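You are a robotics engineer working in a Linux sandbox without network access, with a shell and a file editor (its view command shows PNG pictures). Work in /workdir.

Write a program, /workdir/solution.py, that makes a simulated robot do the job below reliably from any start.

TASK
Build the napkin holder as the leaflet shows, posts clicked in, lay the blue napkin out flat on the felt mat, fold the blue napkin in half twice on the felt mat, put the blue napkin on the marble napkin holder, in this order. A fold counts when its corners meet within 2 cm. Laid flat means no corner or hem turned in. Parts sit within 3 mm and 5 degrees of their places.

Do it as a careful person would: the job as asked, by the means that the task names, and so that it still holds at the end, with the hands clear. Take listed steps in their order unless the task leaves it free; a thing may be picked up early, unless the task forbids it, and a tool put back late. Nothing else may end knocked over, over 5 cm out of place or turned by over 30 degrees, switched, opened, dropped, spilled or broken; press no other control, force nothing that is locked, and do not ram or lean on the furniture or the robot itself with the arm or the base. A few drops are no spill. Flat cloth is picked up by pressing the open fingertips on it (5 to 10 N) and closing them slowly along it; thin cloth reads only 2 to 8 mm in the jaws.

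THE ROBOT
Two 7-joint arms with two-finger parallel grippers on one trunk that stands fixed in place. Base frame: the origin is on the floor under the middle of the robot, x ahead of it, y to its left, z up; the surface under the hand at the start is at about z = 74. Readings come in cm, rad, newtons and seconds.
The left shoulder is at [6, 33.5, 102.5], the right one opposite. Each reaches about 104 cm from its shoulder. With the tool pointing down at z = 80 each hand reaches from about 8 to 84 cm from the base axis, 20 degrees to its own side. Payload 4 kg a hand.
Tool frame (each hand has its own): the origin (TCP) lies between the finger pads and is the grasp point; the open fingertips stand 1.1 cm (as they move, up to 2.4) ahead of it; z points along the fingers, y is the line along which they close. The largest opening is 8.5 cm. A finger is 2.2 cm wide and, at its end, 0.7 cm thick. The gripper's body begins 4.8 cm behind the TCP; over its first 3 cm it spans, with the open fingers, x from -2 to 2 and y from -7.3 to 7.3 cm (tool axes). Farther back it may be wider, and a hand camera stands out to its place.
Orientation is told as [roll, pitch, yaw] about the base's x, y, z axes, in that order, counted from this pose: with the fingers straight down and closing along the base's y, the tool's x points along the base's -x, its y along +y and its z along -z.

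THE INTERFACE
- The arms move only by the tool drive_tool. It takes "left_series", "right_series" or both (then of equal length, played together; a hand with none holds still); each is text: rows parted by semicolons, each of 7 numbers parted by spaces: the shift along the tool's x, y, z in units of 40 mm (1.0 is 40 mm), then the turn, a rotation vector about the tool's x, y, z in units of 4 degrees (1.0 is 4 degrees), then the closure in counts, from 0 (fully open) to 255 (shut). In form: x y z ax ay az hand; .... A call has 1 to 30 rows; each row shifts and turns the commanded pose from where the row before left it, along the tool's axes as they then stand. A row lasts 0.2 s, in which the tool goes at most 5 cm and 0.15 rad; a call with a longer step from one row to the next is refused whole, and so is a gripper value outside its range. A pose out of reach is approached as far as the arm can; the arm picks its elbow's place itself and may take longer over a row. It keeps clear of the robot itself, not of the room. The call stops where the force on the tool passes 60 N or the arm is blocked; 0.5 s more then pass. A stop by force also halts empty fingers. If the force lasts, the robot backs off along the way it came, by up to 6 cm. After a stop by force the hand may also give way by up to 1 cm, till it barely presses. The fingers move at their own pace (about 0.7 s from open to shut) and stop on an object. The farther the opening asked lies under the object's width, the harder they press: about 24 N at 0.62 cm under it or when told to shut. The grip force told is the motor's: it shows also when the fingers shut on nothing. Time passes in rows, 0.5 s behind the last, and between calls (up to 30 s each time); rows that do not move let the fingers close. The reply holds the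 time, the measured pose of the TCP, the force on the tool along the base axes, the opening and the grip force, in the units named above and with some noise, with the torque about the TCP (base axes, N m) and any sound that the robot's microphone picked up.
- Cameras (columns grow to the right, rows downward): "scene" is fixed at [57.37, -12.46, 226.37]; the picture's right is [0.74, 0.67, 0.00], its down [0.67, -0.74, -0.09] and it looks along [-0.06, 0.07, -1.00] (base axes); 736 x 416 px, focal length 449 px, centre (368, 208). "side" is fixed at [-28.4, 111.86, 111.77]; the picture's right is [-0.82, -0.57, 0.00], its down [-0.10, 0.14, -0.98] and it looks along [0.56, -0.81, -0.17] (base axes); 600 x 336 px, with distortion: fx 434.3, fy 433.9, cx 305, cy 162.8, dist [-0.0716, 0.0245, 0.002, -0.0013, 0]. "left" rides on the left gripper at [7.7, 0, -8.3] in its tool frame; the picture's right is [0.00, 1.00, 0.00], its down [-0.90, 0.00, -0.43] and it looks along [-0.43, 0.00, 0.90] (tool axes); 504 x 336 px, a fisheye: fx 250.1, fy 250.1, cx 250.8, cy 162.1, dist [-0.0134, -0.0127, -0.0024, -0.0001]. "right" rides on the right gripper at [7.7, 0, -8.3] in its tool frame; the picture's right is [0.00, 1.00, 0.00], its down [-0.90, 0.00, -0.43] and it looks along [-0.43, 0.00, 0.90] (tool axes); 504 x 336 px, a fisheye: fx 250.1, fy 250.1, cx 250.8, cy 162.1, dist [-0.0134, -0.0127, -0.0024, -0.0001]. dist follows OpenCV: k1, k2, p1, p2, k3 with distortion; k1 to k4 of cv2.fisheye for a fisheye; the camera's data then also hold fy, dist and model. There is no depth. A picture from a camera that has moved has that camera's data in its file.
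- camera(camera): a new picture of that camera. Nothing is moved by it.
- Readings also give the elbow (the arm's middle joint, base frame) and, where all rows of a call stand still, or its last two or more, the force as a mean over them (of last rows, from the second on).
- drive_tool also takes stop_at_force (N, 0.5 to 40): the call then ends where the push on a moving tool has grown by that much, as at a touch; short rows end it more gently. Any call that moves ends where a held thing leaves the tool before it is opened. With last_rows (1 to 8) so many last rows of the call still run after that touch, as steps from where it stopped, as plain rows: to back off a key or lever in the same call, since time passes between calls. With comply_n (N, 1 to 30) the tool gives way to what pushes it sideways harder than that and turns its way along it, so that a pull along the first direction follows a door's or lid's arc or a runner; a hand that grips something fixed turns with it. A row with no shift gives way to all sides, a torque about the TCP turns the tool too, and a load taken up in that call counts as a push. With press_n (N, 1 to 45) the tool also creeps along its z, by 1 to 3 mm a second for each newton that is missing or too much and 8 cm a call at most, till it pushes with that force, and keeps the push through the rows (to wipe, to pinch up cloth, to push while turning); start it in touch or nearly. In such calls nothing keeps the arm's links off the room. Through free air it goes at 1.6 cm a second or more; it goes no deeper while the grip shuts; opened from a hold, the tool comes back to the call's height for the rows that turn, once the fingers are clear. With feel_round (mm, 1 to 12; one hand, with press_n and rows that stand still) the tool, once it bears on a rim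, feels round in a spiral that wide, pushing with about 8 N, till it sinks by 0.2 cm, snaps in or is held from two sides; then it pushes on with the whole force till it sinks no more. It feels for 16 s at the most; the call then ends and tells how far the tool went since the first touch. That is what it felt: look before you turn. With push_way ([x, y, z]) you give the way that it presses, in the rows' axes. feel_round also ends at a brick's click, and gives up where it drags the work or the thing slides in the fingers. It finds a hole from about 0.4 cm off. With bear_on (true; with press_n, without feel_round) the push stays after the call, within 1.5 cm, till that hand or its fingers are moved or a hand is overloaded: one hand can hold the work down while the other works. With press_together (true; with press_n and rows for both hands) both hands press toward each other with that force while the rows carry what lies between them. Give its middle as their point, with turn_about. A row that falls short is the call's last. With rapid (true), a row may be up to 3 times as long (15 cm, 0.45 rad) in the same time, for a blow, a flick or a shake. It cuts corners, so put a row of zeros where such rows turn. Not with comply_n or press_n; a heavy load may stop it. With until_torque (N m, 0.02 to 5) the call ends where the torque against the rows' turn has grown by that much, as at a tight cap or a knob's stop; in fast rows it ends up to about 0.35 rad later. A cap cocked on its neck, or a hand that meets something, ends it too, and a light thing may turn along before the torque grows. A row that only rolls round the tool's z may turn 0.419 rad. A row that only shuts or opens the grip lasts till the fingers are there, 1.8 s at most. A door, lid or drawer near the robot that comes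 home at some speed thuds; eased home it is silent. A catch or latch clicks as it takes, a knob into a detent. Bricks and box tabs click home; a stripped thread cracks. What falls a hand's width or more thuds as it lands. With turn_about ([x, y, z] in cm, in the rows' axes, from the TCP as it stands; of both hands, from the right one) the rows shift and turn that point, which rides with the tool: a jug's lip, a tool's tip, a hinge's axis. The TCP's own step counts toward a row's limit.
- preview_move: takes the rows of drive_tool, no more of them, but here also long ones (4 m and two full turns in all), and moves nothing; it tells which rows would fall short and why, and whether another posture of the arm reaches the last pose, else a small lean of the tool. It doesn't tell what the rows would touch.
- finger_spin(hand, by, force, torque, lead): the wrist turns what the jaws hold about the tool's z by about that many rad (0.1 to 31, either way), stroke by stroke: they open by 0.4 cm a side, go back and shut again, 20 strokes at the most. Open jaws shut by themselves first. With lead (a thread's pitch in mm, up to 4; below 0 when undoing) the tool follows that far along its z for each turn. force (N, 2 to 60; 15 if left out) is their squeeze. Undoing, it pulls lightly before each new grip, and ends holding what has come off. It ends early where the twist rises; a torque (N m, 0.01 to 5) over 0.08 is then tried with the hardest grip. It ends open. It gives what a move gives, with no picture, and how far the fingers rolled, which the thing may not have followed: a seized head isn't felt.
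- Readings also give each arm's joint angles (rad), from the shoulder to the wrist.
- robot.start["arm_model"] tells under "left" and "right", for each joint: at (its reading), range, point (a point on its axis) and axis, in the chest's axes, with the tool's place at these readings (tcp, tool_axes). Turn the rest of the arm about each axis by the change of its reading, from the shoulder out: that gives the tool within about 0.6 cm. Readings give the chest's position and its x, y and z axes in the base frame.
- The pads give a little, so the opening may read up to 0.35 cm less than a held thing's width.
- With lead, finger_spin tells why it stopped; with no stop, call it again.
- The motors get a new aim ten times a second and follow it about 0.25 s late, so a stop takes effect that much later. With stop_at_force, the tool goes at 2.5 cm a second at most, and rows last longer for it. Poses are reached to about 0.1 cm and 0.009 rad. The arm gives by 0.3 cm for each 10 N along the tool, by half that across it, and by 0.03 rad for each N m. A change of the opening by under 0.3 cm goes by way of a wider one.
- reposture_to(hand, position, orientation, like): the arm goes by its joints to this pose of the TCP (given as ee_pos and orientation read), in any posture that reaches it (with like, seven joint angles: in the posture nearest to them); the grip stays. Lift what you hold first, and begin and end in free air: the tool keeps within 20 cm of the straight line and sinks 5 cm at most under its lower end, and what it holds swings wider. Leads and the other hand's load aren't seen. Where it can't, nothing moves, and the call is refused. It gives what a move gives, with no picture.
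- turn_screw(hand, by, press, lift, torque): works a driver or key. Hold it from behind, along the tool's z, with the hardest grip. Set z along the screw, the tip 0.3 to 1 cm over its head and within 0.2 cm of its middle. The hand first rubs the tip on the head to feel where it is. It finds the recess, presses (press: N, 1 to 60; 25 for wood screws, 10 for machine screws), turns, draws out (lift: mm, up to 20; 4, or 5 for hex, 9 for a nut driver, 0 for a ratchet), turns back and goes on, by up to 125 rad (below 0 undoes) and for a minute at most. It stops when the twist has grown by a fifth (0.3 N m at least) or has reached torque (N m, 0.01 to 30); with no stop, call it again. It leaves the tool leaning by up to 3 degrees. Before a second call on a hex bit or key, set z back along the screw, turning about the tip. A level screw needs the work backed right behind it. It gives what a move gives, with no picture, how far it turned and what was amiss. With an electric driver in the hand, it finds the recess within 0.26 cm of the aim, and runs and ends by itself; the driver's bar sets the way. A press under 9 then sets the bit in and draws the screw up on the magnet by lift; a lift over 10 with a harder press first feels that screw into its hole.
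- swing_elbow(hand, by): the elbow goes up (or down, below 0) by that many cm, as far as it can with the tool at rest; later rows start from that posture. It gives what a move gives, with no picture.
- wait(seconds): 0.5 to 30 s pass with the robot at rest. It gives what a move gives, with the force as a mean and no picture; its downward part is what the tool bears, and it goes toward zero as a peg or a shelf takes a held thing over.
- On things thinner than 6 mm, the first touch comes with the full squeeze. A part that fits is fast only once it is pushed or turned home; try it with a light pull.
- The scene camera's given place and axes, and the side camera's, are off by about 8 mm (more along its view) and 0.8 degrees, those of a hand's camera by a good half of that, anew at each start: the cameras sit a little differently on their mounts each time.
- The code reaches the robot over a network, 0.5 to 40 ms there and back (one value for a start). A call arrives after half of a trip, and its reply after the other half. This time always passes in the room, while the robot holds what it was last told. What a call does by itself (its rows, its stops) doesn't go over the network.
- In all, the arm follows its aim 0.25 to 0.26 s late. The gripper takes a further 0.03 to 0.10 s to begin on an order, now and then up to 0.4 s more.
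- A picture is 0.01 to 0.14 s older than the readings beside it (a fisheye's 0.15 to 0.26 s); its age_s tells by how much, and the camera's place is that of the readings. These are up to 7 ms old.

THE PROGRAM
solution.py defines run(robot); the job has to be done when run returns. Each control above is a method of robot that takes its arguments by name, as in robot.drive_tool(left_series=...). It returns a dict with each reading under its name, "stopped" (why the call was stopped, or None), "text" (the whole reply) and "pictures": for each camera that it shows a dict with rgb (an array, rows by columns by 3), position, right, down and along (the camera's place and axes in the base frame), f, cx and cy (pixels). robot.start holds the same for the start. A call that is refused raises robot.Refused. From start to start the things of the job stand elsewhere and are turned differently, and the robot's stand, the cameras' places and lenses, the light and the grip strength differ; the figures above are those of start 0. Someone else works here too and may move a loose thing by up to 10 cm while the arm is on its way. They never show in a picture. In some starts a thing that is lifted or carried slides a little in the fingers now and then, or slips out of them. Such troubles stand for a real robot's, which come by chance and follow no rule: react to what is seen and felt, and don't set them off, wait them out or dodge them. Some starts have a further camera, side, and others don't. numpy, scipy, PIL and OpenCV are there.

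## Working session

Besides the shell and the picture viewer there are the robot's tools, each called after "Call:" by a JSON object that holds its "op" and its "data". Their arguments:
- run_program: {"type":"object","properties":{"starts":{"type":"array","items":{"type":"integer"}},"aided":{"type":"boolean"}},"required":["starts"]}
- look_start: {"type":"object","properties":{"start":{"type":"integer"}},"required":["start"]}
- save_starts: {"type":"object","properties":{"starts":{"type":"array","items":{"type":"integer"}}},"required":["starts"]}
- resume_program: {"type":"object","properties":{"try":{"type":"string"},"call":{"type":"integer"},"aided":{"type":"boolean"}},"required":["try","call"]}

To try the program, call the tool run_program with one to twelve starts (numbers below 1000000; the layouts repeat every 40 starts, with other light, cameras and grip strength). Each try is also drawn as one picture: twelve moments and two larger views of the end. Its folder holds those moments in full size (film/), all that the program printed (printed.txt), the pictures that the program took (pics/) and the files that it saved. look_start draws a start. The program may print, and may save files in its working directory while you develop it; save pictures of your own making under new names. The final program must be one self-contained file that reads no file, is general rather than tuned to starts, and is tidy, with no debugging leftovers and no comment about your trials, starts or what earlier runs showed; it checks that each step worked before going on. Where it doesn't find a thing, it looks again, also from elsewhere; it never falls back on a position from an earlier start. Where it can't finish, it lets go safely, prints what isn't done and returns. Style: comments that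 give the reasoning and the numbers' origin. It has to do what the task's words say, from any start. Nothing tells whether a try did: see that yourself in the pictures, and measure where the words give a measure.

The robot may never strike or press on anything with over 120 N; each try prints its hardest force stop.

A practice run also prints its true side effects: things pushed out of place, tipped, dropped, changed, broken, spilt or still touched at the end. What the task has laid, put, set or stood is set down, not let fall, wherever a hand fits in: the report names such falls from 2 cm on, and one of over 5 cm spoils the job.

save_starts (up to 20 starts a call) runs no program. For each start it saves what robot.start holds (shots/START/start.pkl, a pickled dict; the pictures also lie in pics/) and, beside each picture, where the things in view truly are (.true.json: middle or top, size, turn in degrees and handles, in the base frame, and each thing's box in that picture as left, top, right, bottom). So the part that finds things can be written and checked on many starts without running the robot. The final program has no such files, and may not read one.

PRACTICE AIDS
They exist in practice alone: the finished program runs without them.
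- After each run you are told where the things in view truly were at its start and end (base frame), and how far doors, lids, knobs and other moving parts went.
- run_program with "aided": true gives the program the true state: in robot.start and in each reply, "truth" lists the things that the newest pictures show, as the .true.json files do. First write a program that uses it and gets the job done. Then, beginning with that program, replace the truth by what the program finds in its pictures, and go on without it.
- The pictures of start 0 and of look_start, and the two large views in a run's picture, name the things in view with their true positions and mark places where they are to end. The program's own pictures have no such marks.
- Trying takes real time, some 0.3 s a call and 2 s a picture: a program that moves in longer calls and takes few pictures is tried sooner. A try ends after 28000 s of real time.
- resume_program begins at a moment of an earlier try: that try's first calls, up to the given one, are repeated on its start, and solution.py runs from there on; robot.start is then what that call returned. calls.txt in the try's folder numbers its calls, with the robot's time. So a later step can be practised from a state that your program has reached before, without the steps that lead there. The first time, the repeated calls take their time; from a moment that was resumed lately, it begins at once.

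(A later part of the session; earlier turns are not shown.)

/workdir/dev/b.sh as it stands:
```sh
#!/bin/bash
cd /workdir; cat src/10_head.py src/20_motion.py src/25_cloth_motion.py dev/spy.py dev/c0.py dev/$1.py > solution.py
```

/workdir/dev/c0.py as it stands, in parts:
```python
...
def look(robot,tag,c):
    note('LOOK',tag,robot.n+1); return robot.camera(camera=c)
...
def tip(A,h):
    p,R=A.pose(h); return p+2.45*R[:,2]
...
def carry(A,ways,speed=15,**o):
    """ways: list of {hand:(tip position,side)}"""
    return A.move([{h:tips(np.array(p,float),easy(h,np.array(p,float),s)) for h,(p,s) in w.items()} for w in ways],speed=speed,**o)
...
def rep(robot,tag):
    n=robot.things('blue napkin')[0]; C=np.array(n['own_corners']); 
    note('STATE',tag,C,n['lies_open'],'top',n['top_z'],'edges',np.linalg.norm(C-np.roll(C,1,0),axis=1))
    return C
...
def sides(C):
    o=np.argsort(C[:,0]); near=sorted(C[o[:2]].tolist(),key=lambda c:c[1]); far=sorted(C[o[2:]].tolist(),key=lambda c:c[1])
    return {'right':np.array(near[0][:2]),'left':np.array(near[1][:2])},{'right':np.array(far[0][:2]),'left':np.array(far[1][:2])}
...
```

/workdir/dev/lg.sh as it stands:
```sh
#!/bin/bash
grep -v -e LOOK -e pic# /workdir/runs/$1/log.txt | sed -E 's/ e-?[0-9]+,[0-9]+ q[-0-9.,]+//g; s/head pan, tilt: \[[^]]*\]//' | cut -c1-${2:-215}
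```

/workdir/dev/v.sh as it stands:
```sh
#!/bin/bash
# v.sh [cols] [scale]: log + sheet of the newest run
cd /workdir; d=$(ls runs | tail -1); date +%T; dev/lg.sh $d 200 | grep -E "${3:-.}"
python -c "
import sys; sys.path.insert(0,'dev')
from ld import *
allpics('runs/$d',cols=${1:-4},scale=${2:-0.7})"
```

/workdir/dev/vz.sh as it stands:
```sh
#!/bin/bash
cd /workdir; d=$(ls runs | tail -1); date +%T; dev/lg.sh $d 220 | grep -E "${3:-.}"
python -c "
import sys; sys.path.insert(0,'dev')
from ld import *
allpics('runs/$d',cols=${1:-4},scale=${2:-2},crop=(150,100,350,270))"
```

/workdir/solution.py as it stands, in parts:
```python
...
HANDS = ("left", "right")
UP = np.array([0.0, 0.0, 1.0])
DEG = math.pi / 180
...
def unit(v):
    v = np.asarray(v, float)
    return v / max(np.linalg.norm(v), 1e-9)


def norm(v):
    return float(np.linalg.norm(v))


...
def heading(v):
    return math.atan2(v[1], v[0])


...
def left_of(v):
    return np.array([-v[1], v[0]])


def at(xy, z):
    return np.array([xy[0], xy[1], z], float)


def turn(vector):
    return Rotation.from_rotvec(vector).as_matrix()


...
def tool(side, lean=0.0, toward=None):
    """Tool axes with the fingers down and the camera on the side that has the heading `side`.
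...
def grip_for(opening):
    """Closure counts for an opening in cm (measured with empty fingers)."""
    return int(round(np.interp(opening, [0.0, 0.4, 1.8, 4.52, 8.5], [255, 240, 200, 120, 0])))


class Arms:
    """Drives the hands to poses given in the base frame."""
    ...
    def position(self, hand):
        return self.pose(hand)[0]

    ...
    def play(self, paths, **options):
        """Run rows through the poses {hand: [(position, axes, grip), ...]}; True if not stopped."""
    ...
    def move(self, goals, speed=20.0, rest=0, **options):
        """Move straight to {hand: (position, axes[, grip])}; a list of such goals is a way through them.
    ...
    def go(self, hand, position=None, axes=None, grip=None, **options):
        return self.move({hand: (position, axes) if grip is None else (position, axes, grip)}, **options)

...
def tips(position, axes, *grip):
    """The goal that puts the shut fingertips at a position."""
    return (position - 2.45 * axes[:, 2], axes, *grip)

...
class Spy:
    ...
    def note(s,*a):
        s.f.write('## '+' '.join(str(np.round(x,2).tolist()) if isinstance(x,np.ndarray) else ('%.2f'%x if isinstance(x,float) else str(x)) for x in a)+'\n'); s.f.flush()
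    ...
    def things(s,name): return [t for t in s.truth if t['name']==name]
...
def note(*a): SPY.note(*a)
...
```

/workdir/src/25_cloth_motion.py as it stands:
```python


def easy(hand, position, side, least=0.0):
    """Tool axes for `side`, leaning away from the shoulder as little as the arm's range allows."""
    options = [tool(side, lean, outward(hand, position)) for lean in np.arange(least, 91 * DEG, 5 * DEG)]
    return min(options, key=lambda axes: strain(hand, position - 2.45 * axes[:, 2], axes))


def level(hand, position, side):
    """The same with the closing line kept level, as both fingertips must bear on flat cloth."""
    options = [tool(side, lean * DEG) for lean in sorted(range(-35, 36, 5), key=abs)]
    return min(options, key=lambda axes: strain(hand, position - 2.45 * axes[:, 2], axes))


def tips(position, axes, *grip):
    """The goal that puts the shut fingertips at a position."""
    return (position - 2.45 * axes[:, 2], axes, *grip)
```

View /workdir/tmp/a.png

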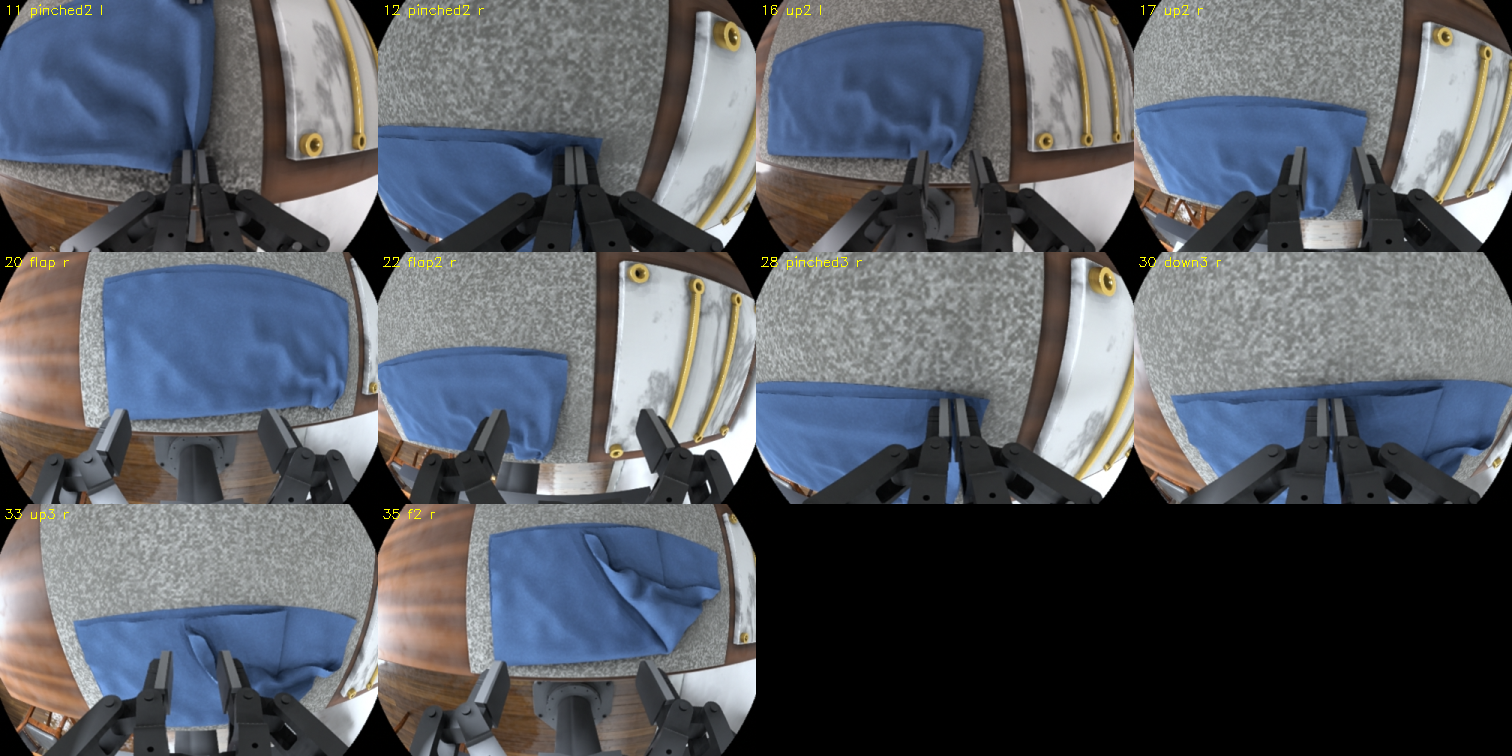

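```bash
cd /workdir && dev/lg.sh 026_start1 260 | grep -E '^13 ' ; cat >> dev/c0.py <<'E'
def hem_pinch4(A,spots,force=10,gap=0.5):
    """spots {hand:(xyz on the hem, inward unit, axes, deep)}; the inner finger stays put."""
    P={h:p+at(u,0)*(d-gap)/2 for h,(p,u,ax,d) in spots.items()}
    A.move({h:tips(P[h]+UP*5,ax,grip_for(d+gap)) for h,(p,u,ax,d) in spots.items()})
    A.move({h:tips(P[h]+UP*0.9,ax) for h,(p,u,ax,d) in spots.items()},speed=10)
    for h,(p,u,ax,d) in spots.items(): A.go(h,*tips(P[h]-UP*1.0,ax),speed=3,stop_at_force=3)
    ks=np.r_[0,0,0,np.linspace(0,1,8)[1:]]
    A.play({h:[(A.aim[h][0]+at(u,0)*k*(d+gap)/2*0.85,A.aim[h][1],grip_for((d+gap)*(1-k))) for k in ks] for h,(p,u,ax,d) in spots.items()},press_n=force)
    A.move({h:(A.position(h)+UP*0.15,None) for h in spots},rest=2)
def sweep_go(A,hands,u,z,far=5.0):
    """open with the trailing finger still, sink to z, sweep on."""
    rows=[(.5,1,0),(1,2,0.5),(1.5,3,1)]+[(1.5+s,3,1) for s in np.arange(0.8,far,0.8)]
    A.play({h:[(A.aim[h][0]+at(u,0)*s+UP*k*(z-tip(A,h)[2]),A.aim[h][1],grip_for(o)) for s,o,k in rows] for h in hands})
E
cat > dev/c14.py <<'E'
def main(robot):
    A=Arms(robot); L,R='left','right'; D=DEG
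    look(robot,'x','scene'); mx,my,_=robot.things('felt mat')[0]['top']
    sg={L:1,R:-1}
    C=rep(robot,'flat'); near,far=sides(C)
    u=unit(far[L]+far[R]-near[L]-near[R]); v=left_of(u); sd={h:heading(v*sg[h]) for h in HANDS}
    P={h:near[h]-v*sg[h]*1.3 for h in HANDS}
    A.move({h:(at(P[h],95),tool(sd[h])) for h in HANDS})
    hem_pinch4(A,{h:(at(P[h],74.5),u,turn(-at(v,0)*0.4*D)@tool(sd[h]),DEEP[h]) for h in HANDS})
    for h in HANDS: look(robot,'pinched',h)
    rep(robot,'pinched')
    d=norm(tip(A,L)-tip(A,R)); sd={h:90*D*sg[h] for h in HANDS}
    def two(x,z): return {h:(at((x,my+sg[h]*d/2),74.5+z),sd[h]) for h in HANDS}
    xo=mx-1
    carry(A,[two(mx-18,4),two(xo-25.5,17)],speed=14,rest=2)
    look(robot,'x','scene'); C=rep(robot,'high'); near,far=sides(C)
    u=left_of(unit(far[R]-far[L])); v=left_of(u)
    Q={h:far[h]-u*(DEEP[h]-0.5)-v*sg[h]*1.3 for h in HANDS}
    carry(A,[{h:(at(Q[h]-u*b,74.5+z),sd[h]) for h in HANDS} for b,z in ((21,12),(15.5,10),(8,5),(2.7,1.5),(0,.55))],speed=12)
    for h in HANDS: look(robot,'down',h)
    rep(robot,'down')
    A.play({h:[(A.aim[h][0]+at(u,0)*k*1.5,A.aim[h][1],grip_for(3*k)) for k in (.33,.66,1,1)] for h in HANDS})
    for h in HANDS: look(robot,'open',h)
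    rep(robot,'open')
    A.move({h:(A.aim[h][0]-UP*0.3,None) for h in HANDS})
    A.move({h:(A.aim[h][0]+at(u,0)*4.5,None) for h in HANDS},speed=5)
    A.move({h:(A.aim[h][0]+UP*4,None) for h in HANDS})
    A.move({h:(A.aim[h][0]-at(u,0)*5,None) for h in HANDS},rest=1)
    for h in HANDS: look(robot,'up',h)
    C=rep(robot,'f1'); note('F1 AT',robot.n)
E
dev/b.sh c14; echo "DEEP={'left':3.0,'right':3.5}" >> solution.py
```

```text
13 313.9 (29) drive  | L [44.62, -17.88, 78.45] [0.4, 28.0, -179.4] F[0.9, -0.7, 2.1] o0.19/30 | R [60.79, -18.05, 78.77] [0.0, 0.4, -178.9] F[0.0, 1.2, 2.0] o0.00/14 stopped in row 3 (right hand): the held thing left the tool
```

Call:
{"op": "resume_program", "data": {"try": "020_start1", "call": 189, "aided": true}}

```text
start 1: the program ran to its end; ended at 298 s after 24 calls; force stops 0; side effects: none; picture: runs/027_start1/film.png
truly, at the start (base frame, cm): brass rail middle [63.0, -22.7, 75.0], turned -171.0 degrees; brass rail middle [56.7, -2.1, 75.0], turned -150.0 degrees; brass post middle [78.1, -34.2, 78.3], turned 89.0 degrees; brass post middle [78.0, -39.7, 78.3], turned 89.0 degrees; brass post middle [77.9, -45.2, 78.3], turned 89.0 degrees; brass post middle [77.9, -50.7, 78.3], turned 89.0 degrees; blue napkin middle [71.1, 32.0, 75.9], its own corners [[64.8, 30.7, 74.3], [72.5, 20.6, 74.2], [68.6, 38.1, 77.1], [67.8, 43.5, 74.1]], 19% lying open; felt mat top [62.8, -3.0, 74.5], turned -90.0 degrees; marble napkin holder top [58.5, -40.0, 75.5], turned -90.0 degrees; napkin holder middle [58.5, -40.0, 75.4], turned -90.0 degrees; post block middle [78.0, -42.4, 74.8], turned -1.0 degrees; napkin holder leaflet middle [92.9, -33.1, 87.3], turned -93.0 degrees
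truly, at the end (base frame, cm): brass rail middle [58.4, -44.1, 76.1], turned 180.0 degrees; brass rail middle [58.4, -35.9, 76.1], turned -180.0 degrees; brass post middle [78.1, -34.2, 78.3], turned 89.0 degrees; brass post middle [78.0, -39.7, 78.3], turned 89.0 degrees; brass post middle [77.9, -45.2, 78.3], turned 89.0 degrees; brass post middle [77.9, -50.7, 78.3], turned 89.0 degrees; blue napkin middle [55.1, -1.4, 74.7], its own corners [[64.9, 16.5, 75.1], [65.5, -18.8, 74.8], [63.3, -19.5, 74.6], [61.3, 16.8, 74.6]], 52% lying open; felt mat top [62.8, -3.0, 74.5], turned -90.0 degrees; marble napkin holder top [58.5, -40.0, 75.5], turned -90.0 degrees; napkin holder middle [58.5, -40.0, 75.4], turned -90.0 degrees; post block middle [78.0, -42.4, 74.8], turned -1.0 degrees; napkin holder leaflet middle [92.9, -33.1, 87.3], turned -93.0 degrees
```

```bash
cd /workdir && dev/vz.sh 4 1.8 'STATE|TQ|press|short|AT|stopped'
```

```text
23:22:50
## STATE flat [[44.7, 15.2, 74.8], [44.4, -20.8, 75.0], [80.7, -21.2, 75.2], [80.8, 15.3, 74.7]] 0.97 top 76.00 edges [36.1, 36.0, 36.3, 36.5]
5 279.5 (6) drive {'stop_at_force': 3} | L [45.98, 13.84, 76.91] [0.6, 0.1, -90.2] F[-0.3, 0.2, 1.7] o3.56/0 stopped in row 4 (left hand): FORCE
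6 280.9 (9) drive {'stop_at_force': 3} | R [45.87, -19.5, 76.87] [-0.2, 0.0, 89.7] F[-0.9, 0.6, 0.7] o3.99/0 stopped in row 4 (right hand): FORCE
7 283.4 (14) drive {'press_n': 10} | L [47.45, 13.79, 77.02] [0.9, 0.2, -90.0] F[-2.5, 1.2, 9.6] o0.21/8 | R [47.36, -19.43, 77.05] [-0.1, -0.1, 90.0] F[-4.3, -0.8, 9.8] o0.17/9 
## STATE pinched [[47.4, 14.1, 76.1], [47.4, -20.5, 75.9], [80.7, -21.2, 75.2], [80.8, 15.3, 74.7]] 0.94 top 76.30 edges [33.45, 34.6, 33.31, 36.5]
## STATE high [[36.2, 14.1, 92.8], [36.3, -20.6, 92.6], [62.9, -19.6, 75.2], [61.1, 16.8, 74.7]] 0.74 top 92.80 edges [30.9, 34.7, 31.8, 36.45]
## STATE down [[58.4, 15.6, 76.2], [59.8, -19.5, 76.2], [63.1, -19.4, 75.5], [61.2, 16.8, 74.7]] 0.51 top 76.50 edges [3.4, 35.13, 3.37, 36.26]
## STATE open [[60.7, 16.5, 75.6], [61.9, -19.0, 75.2], [63.3, -19.5, 74.9], [61.2, 16.8, 74.7]] 0.50 top 76.10 edges [1.07, 35.52, 1.52, 36.36]
## STATE f1 [[64.9, 16.5, 75.1], [65.5, -18.8, 74.8], [63.3, -19.5, 74.6], [61.3, 16.8, 74.6]] 0.52 top 75.80 edges [3.65, 35.31, 2.32, 36.36]
## F1 AT 24
```

View /workdir/tmp/a.png

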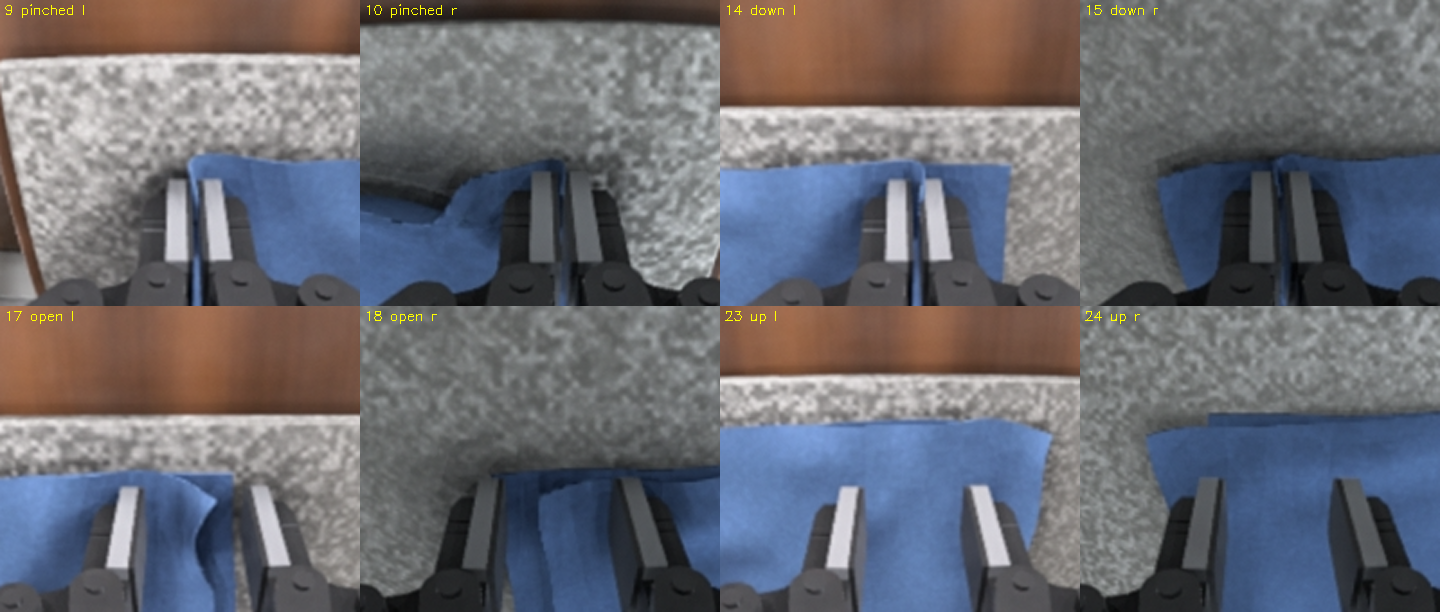

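```bash
cd /workdir && cat > dev/c15.py <<'E'
def main(robot):
    A=Arms(robot); L,R='left','right'; D=DEG
    look(robot,'x','scene'); mx,my,_=robot.things('felt mat')[0]['top']
    C=rep(robot,'begin')
    o=np.argsort(C[:,1]); a=C[o[:2],:2].mean(0); b=C[o[2:],:2].mean(0)
    u=unit(b-a); w=-left_of(u); sd=heading(w)
    P={R:a-w*1.5,L:a-w*16.6}
    ax={R:tool(sd,0*D),L:tool(sd,28*D)}
    A.go(R,*tips(at(P[R]+(4,-4),95),ax[R]))
    V=tool(sd,10*D)
    A.go(L,*tips(at(P[L]+(0,10),90),V))
    hem_pinch4(A,{L:(at(P[L],74.7),u,turn(-at(left_of(u),0)*0.7*D)@V,3.2)})
    look(robot,'pinched',L); p=tip(A,L)
    A.go(L,*tips(p+at(u,0)*1.5+UP*3,ax[L]),speed=8)
    A.go(R,*tips(at(P[R]+u*2,80),ax[R],grip_for(6.5)))
    for s,z in ((4,5),(6,7),(8,9),(10,10)):
        A.go(L,*tips(p+at(u,0)*s+UP*z,ax[L]),speed=8,rest=2); look(robot,'s%d'%s,R); look(robot,'s%d'%s,L); rep(robot,'s%d'%s); note('AT',robot.n)
E
dev/b.sh c15
```

```text
(no output)
```

Call:
{"op": "resume_program", "data": {"try": "020_start1", "call": 208, "aided": true}}

```text
start 1: the program ran to its end; ended at 318 s after 23 calls; force stops 0; side effects: nh napkin is still touched; picture: runs/028_start1/film.png
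truly, at the start (base frame, cm): brass rail middle [63.0, -22.7, 75.0], turned -171.0 degrees; brass rail middle [56.7, -2.1, 75.0], turned -150.0 degrees; brass post middle [78.1, -34.2, 78.3], turned 89.0 degrees; brass post middle [78.0, -39.7, 78.3], turned 89.0 degrees; brass post middle [77.9, -45.2, 78.3], turned 89.0 degrees; brass post middle [77.9, -50.7, 78.3], turned 89.0 degrees; blue napkin middle [71.1, 32.0, 75.9], its own corners [[64.8, 30.7, 74.3], [72.5, 20.6, 74.2], [68.6, 38.1, 77.1], [67.8, 43.5, 74.1]], 19% lying open; felt mat top [62.8, -3.0, 74.5], turned -90.0 degrees; marble napkin holder top [58.5, -40.0, 75.5], turned -90.0 degrees; napkin holder middle [58.5, -40.0, 75.4], turned -90.0 degrees; post block middle [78.0, -42.4, 74.8], turned -1.0 degrees; napkin holder leaflet middle [92.9, -33.1, 87.3], turned -93.0 degrees
truly, at the end (base frame, cm): brass rail middle [58.4, -44.1, 76.1], turned 180.0 degrees; brass rail middle [58.4, -35.9, 76.1], turned -180.0 degrees; brass post middle [78.1, -34.2, 78.3], turned 89.0 degrees; brass post middle [78.0, -39.7, 78.3], turned 89.0 degrees; brass post middle [77.9, -45.2, 78.3], turned 89.0 degrees; brass post middle [77.9, -50.7, 78.3], turned 89.0 degrees; blue napkin middle [53.3, -1.3, 75.7], its own corners [[61.5, 15.4, 74.7], [54.0, -16.5, 74.6], [55.1, -18.2, 76.1], [62.5, 15.5, 74.6]], 41% lying open; felt mat top [62.8, -3.0, 74.5], turned -90.0 degrees; marble napkin holder top [58.5, -40.0, 75.5], turned -90.0 degrees; napkin holder middle [58.5, -40.0, 75.4], turned -90.0 degrees; post block middle [78.0, -42.4, 74.8], turned -1.0 degrees; napkin holder leaflet middle [92.9, -33.1, 87.3], turned -93.0 degrees
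```

```bash
cd /workdir && dev/v.sh 3 0.9 'STATE|TQ|press|short|AT|stopped'
```

```text
23:25:18
## STATE begin [[61.1, 15.6, 74.7], [61.8, -20.8, 74.8], [62.4, -20.9, 74.7], [62.4, 15.6, 74.6]] 0.50 top 76.00 edges [1.3, 36.41, 0.62, 36.5]
6 305.4 (6) drive {'stop_at_force': 3} | L [44.99, -19.75, 77.01] [-0.9, 10.2, -179.4] F[-0.6, 1.0, 1.6] o3.73/1 stopped in row 4 (left hand): FORCE
7 308.4 (14) drive {'press_n': 10} | L [45.22, -18.45, 77.15] [-0.1, 10.2, -179.3] F[1.3, -1.1, 7.5] o0.13/24 
## STATE s4 [[61.5, 15.4, 74.7], [59.0, -21.0, 74.8], [61.3, -21.2, 74.9], [62.5, 15.5, 74.6]] 0.48 top 80.10 edges [1.01, 36.49, 2.31, 36.72]
## AT 14
## STATE s6 [[61.5, 15.4, 74.7], [58.5, -20.5, 75.9], [61.3, -20.9, 75.9], [62.5, 15.5, 74.6]] 0.47 top 82.20 edges [1.01, 36.05, 2.83, 36.44]
## AT 17
## STATE s8 [[61.5, 15.4, 74.7], [57.1, -19.8, 77.5], [60.2, -20.1, 78.2], [62.5, 15.5, 74.6]] 0.44 top 84.10 edges [1.01, 35.58, 3.19, 35.86]
## AT 20
## STATE s10 [[61.5, 15.4, 74.7], [54.0, -16.5, 74.6], [55.1, -18.2, 76.1], [62.5, 15.5, 74.6]] 0.41 top 85.10 edges [1.01, 32.77, 2.52, 34.54]
## AT 23
```

View /workdir/tmp/a.png

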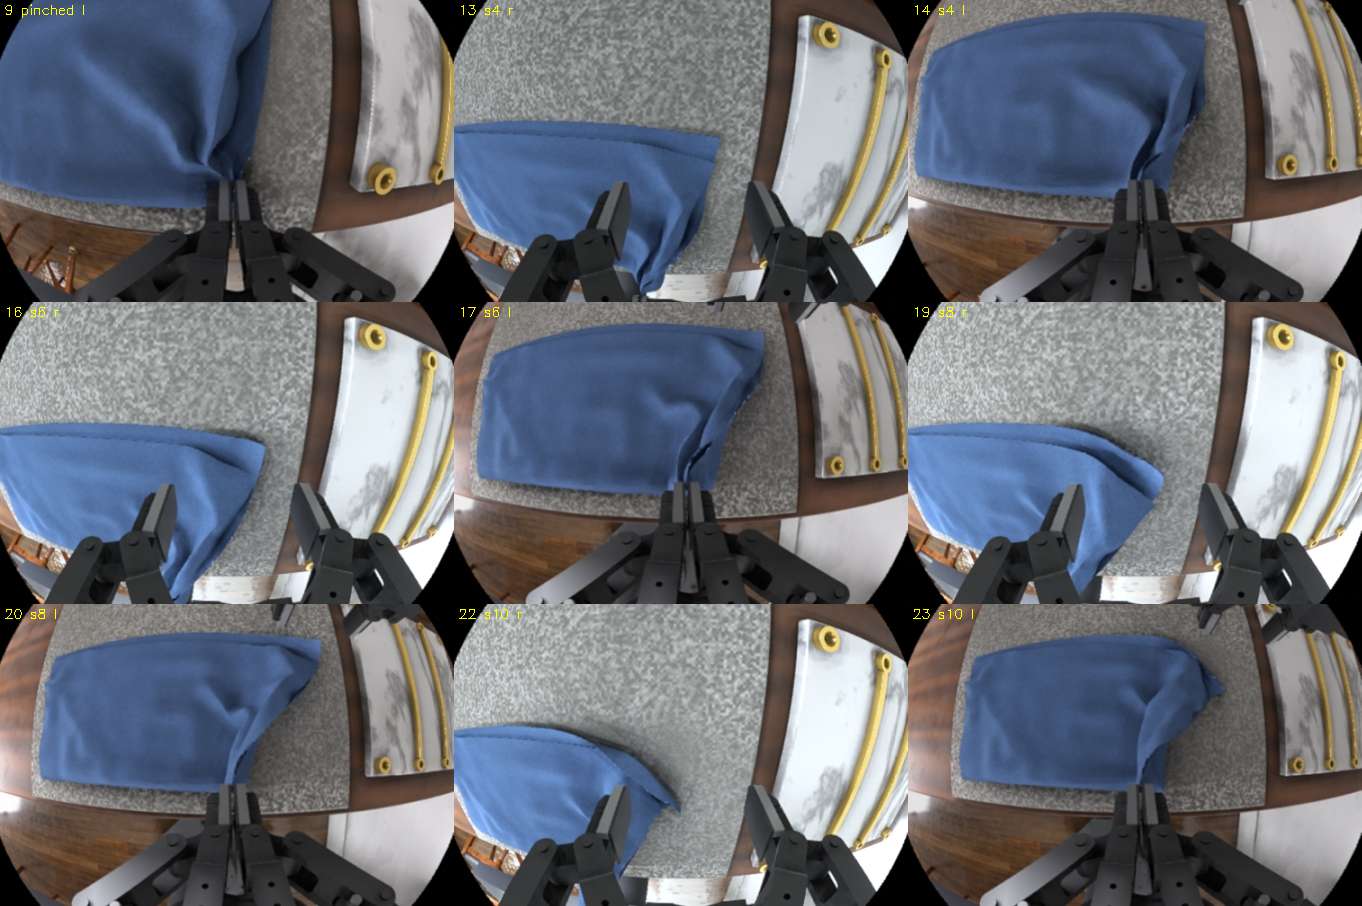

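```bash
cd /workdir; ls; ls src dev; cat src/10_head.py src/20_motion.py src/25_cloth_motion.py
```

```text
__pycache__
dev
pics
runs
shots
solution.py
src
start0
tmp
dev:
b.sh
base0.py
c0.py
c1.py
c10.py
c11.py
c12.py
c13.py
c14.py
c15.py
c2.py
c3.py
c4.py
c5.py
c6.py
c7.py
c8.py
c9.py
e1.py
e2.py
ld.py
lg.sh
mont.py
spy.py
t2.py
t_cal.py
v.sh
vz.sh

src:
10_head.py
20_motion.py
25_cloth_motion.py
30_vision.py
"""Build the napkin holder, lay the napkin flat, fold it twice and put it on the holder.

Lengths are in cm and angles in rad, in the robot's base frame, unless a name says otherwise.
"""
import math

import cv2
import numpy as np
from scipy import ndimage
from scipy.optimize import least_squares
from scipy.spatial.transform import Rotation

HANDS = ("left", "right")
UP = np.array([0.0, 0.0, 1.0])
DEG = math.pi / 180

TABLE_Z = 74.0
MAT_Z = 74.5


class Failed(Exception):
    """A step cannot be finished."""


def unit(v):
    v = np.asarray(v, float)
    return v / max(np.linalg.norm(v), 1e-9)


def norm(v):
    return float(np.linalg.norm(v))


def wrap(angle, period=2 * math.pi):
    return (angle + period / 2) % period - period / 2


def heading(v):
    return math.atan2(v[1], v[0])


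def way(angle):
    return np.array([math.cos(angle), math.sin(angle)])


def left_of(v):
    return np.array([-v[1], v[0]])


def at(xy, z):
    return np.array([xy[0], xy[1], z], float)


def turn(vector):
    return Rotation.from_rotvec(vector).as_matrix()


def turn_between(a, b):
    """The rotation vector, in base axes, that takes orientation a to b."""
    return Rotation.from_matrix(b @ a.T).as_rotvec()


# ---------------------------------------------------------------------------------------------
# Motion
# ---------------------------------------------------------------------------------------------

FINGERS_DOWN = np.diag([-1.0, 1.0, -1.0])
SHOULDER = {"left": np.array([6.0, 33.5, 102.5]), "right": np.array([6.0, -33.5, 102.5])}
UPPER_ARM, FOREARM, HAND_LENGTH = 42.1, 31.5, 31.0  # from the joint points of arm_model
ROW_SHIFT, ROW_TURN = 4.8, 0.145  # a little under what a row may do
GIVE = np.array([0.015, 0.015, 0.03])  # cm for each N along the tool's axes


def tool(side, lean=0.0, toward=None):
    """Tool axes with the fingers down and the camera on the side that has the heading `side`.

    The fingers then lean by `lean` toward the heading `toward`. By default that is the camera's
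    side, which keeps the closing line level.
    """
    axes = turn(UP * (side - math.pi)) @ FINGERS_DOWN
    return turn(-at(left_of(way(side if toward is None else toward)), 0) * lean) @ axes


def arm_shape(hand, position, axes):
    """Shoulder-to-wrist distance, wrist bend and wrist twist of the arm with its elbow up.

    The twist is 0 with the camera opposite the elbow; the last joint ends at +-175 degrees of it.
    """
    line = position - HAND_LENGTH * axes[:, 2] - SHOULDER[hand]
    stretch = norm(line)
    along = line / stretch
    span = min(stretch, UPPER_ARM + FOREARM - 0.1)
    foot = (UPPER_ARM ** 2 - FOREARM ** 2 + span ** 2) / (2 * span)
    elbow = along * foot + unit(UP - along * along[2]) * math.sqrt(max(UPPER_ARM ** 2 - foot ** 2, 0))
    forearm = axes.T @ unit(along * span - elbow)
    return stretch, math.acos(np.clip(forearm[2], -1, 1)), math.atan2(forearm[1], forearm[0])


def strain(hand, position, axes):
    """How far a pose lies outside the range in which the arm moves freely; 0 inside it."""
    stretch, bend, twist = arm_shape(hand, position, axes)
    return (max(0, stretch - 70.0) + max(0, 29.0 - stretch)
            + max(0, bend - 106 * DEG) * 20 + max(0, 20 * DEG - bend) * 20
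            + max(0, abs(twist) - 155 * DEG) * 20)


def outward(hand, position):
    return heading(np.asarray(position[:2]) - SHOULDER[hand][:2])


def grip_for(opening):
    """Closure counts for an opening in cm (measured with empty fingers)."""
    return int(round(np.interp(opening, [0.0, 0.4, 1.8, 4.52, 8.5], [255, 240, 200, 120, 0])))


class Arms:
    """Drives the hands to poses given in the base frame."""

    def __init__(self, robot):
        self.robot = robot
        self.state = robot.start
        self.aim = {hand: self.pose(hand) for hand in HANDS}
        self.grip = {hand: grip_for(self.opening(hand)) if self.opening(hand) > 1.6 else 255 for hand in HANDS}

    def pose(self, hand):
        axes = Rotation.from_euler("xyz", self.state[hand + "_orientation"]).as_matrix() @ FINGERS_DOWN
        return np.array(self.state[hand + "_ee_pos"], float), axes

    def position(self, hand):
        return self.pose(hand)[0]

    def opening(self, hand):
        return self.state[hand + "_opening"]

    def force(self, hand):
        return np.array(self.state[hand + "_ft_force"], float)

    def play(self, paths, **options):
        """Run rows through the poses {hand: [(position, axes, grip), ...]}; True if not stopped."""
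        series = {}
        for hand, path in paths.items():
            position, axes = self.aim[hand]
            series[hand] = []
            for new_position, new_axes, grip in path:
                shift = axes.T @ (new_position - position) / 4.0
                spin = axes.T @ turn_between(axes, new_axes) / (4 * DEG)
                series[hand].append(" ".join("%.4f" % v for v in (*shift, *spin)) + " %d" % grip)
                position, axes = new_position, new_axes
        count = len(next(iter(series.values())))
        for first in range(0, count, 30):
            last = min(first + 30, count)
            self.state = self.robot.drive_tool(
                **{hand + "_series": ";".join(rows[first:last]) for hand, rows in series.items()}, **options)
            for hand, path in paths.items():
                self.aim[hand], self.grip[hand] = path[last - 1][:2], path[last - 1][2]
            # The robot keeps its commanded pose from call to call, but moves it at a stop, while it
            # presses and where a row falls short. The measured pose and the arm's give then tell it.
            moved = self.state["stopped"] or "press_n" in options or "out of reach" in self.state["text"]
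            for hand in paths:
                position, axes = self.pose(hand)
                force = axes.T @ self.force(hand)
                if norm(force) > 3:
                    position = position - axes @ (force * GIVE)
                off = norm(position - self.aim[hand][0]) > 0.3 or norm(turn_between(axes, self.aim[hand][1])) > 0.02
                if moved or (off and norm(force) < 4):
                    self.aim[hand] = (position, axes)
            if self.state["stopped"]:
                return False
        return True

    def line(self, hand, start, goal):
        """A pose as a function of 0..1 on a straight way, and its length, swing and roll.

        The hand rolls the way round that keeps the last joint off its ends.
        """
        (p, a), (q, b) = start, goal
        cross = np.cross(a[:, 2], b[:, 2])
        swing = unit(cross) * math.atan2(norm(cross), a[:, 2] @ b[:, 2])
        rest = (turn(swing) @ a).T @ b
        roll = math.atan2(rest[1, 0], rest[0, 0])

        def pose(s, roll):
            return p + (q - p) * s, turn(swing * s) @ a @ turn(UP * roll * s)

        def wound(roll):
            twist = np.unwrap([arm_shape(hand, *pose(s, roll))[2] for s in np.linspace(0, 1, 17)])
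            if start is self.aim[hand]:
                joint = self.state[hand + "_joint angles"][6] * (1 if hand == "right" else -1)
                twist += 2 * math.pi * round((joint - twist[0]) / (2 * math.pi))
            return max(abs(twist[-1]), 175 * DEG) + 0.01 * abs(roll)

        if abs(roll) > 0.1:
            roll = min(roll, roll - math.copysign(2 * math.pi, roll), key=wound)
        return (lambda s: pose(s, roll)), norm(q - p), norm(swing), abs(roll)

    def move(self, goals, speed=20.0, rest=0, **options):
        """Move straight to {hand: (position, axes[, grip])}; a list of such goals is a way through them.

        None keeps a value. The speed is in cm/s; `rest` rows that stand still are added.
        """
        goals = goals if isinstance(goals, list) else [goals]
        paths = {hand: [] for hand in goals[0]}
        poses = {hand: self.aim[hand] for hand in paths}
        grips = {hand: self.grip[hand] for hand in paths}
        for goal in goals:
            lines, count = {}, 1
            for hand, (position, axes, *grip) in goal.items():
                end = (poses[hand][0] if position is None else np.array(position, float),
                       poses[hand][1] if axes is None else axes)
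                lines[hand], length, swing, roll = self.line(hand, poses[hand], end)
                rows = max(length / min(speed * 0.2, ROW_SHIFT), math.hypot(swing, roll) / ROW_TURN)
                count = max(count, math.ceil(rows - 1e-6))
                poses[hand], grips[hand] = end, grip[0] if grip else grips[hand]
            for hand, pose in lines.items():
                paths[hand] += [(*pose(k / count), grips[hand]) for k in range(1, count + 1)]
        return self.play({hand: path + path[-1:] * rest for hand, path in paths.items()}, **options)

    def go(self, hand, position=None, axes=None, grip=None, **options):
        return self.move({hand: (position, axes) if grip is None else (position, axes, grip)}, **options)

    def shift(self, hand, by, **options):
        return self.go(hand, self.aim[hand][0] + by, **options)

    def settle(self, hand, position, axes, speed=10.0):
        """Go to a pose and take out most of the 1 mm and half degree that the joints' play leaves."""
        if not self.go(hand, position, axes, speed=speed):
            return False
        for _ in range(3):
            now, now_axes = self.pose(hand)
            error, twist = position - now, turn_between(now_axes, axes)
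            if norm(error[:2]) < 0.07 and abs(error[2]) < 0.15 and norm(twist) < 0.005:
                break
            aim, aim_axes = self.aim[hand]
            self.go(hand, aim + 0.6 * error, turn(0.6 * twist) @ aim_axes)
        return True

    def tool_pose(self, hand, angles):
        """Forward kinematics from the arm model in the start readings."""
        model = self.robot.start["arm_model"][hand]
        position, axes = np.array(model["tcp"], float), np.array(model["tool_axes"], float).T
        for k in reversed(range(7)):
            swing, point = turn(unit(model["axis"][k]) * (angles[k] - model["at"][k])), np.array(model["point"][k])
            position, axes = point + swing @ (position - point), swing @ axes
        return position + self.state["chest position"], axes

    def straighten(self, hand, swivel):
        """Set the arm's third joint, which swings the elbow, while the tool stays where it is.

        Rows leave that joint nearly as it is, so the posture then holds for the moves that follow.
        """
        angles = np.array(self.state[hand + "_joint angles"], float)
        if abs(angles[2] - swivel) < 0.15:
            return
        position, axes = self.pose(hand)

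        def miss(q, third):
            p, a = self.tool_pose(hand, q)
            return np.r_[p - position, 30 * turn_between(a, axes), 30 * (q[2] - third)]

        for third in np.linspace(angles[2], swivel, 5)[1:]:
            angles = least_squares(miss, angles, args=(third,)).x
        try:
            self.state = self.robot.reposture_to(
                hand=hand, position=self.state[hand + "_ee_pos"], orientation=self.state[hand + "_orientation"],
                like=[float(wrap(q)) for q in angles])
        except self.robot.Refused:
            self.state = self.robot.swing_elbow(hand=hand, by=20)
        self.aim[hand] = self.pose(hand)

    def heard(self, sound):
        return any(line.startswith("heard") and sound in line for line in self.state["text"].split("\n"))

    def wait(self, seconds):
        self.state = self.robot.wait(seconds=seconds)



def easy(hand, position, side, least=0.0):
    """Tool axes for `side`, leaning away from the shoulder as little as the arm's range allows."""
    options = [tool(side, lean, outward(hand, position)) for lean in np.arange(least, 91 * DEG, 5 * DEG)]
    return min(options, key=lambda axes: strain(hand, position - 2.45 * axes[:, 2], axes))


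def level(hand, position, side):
    """The same with the closing line kept level, as both fingertips must bear on flat cloth."""
    options = [tool(side, lean * DEG) for lean in sorted(range(-35, 36, 5), key=abs)]
    return min(options, key=lambda axes: strain(hand, position - 2.45 * axes[:, 2], axes))


def tips(position, axes, *grip):
    """The goal that puts the shut fingertips at a position."""
    return (position - 2.45 * axes[:, 2], axes, *grip)
```

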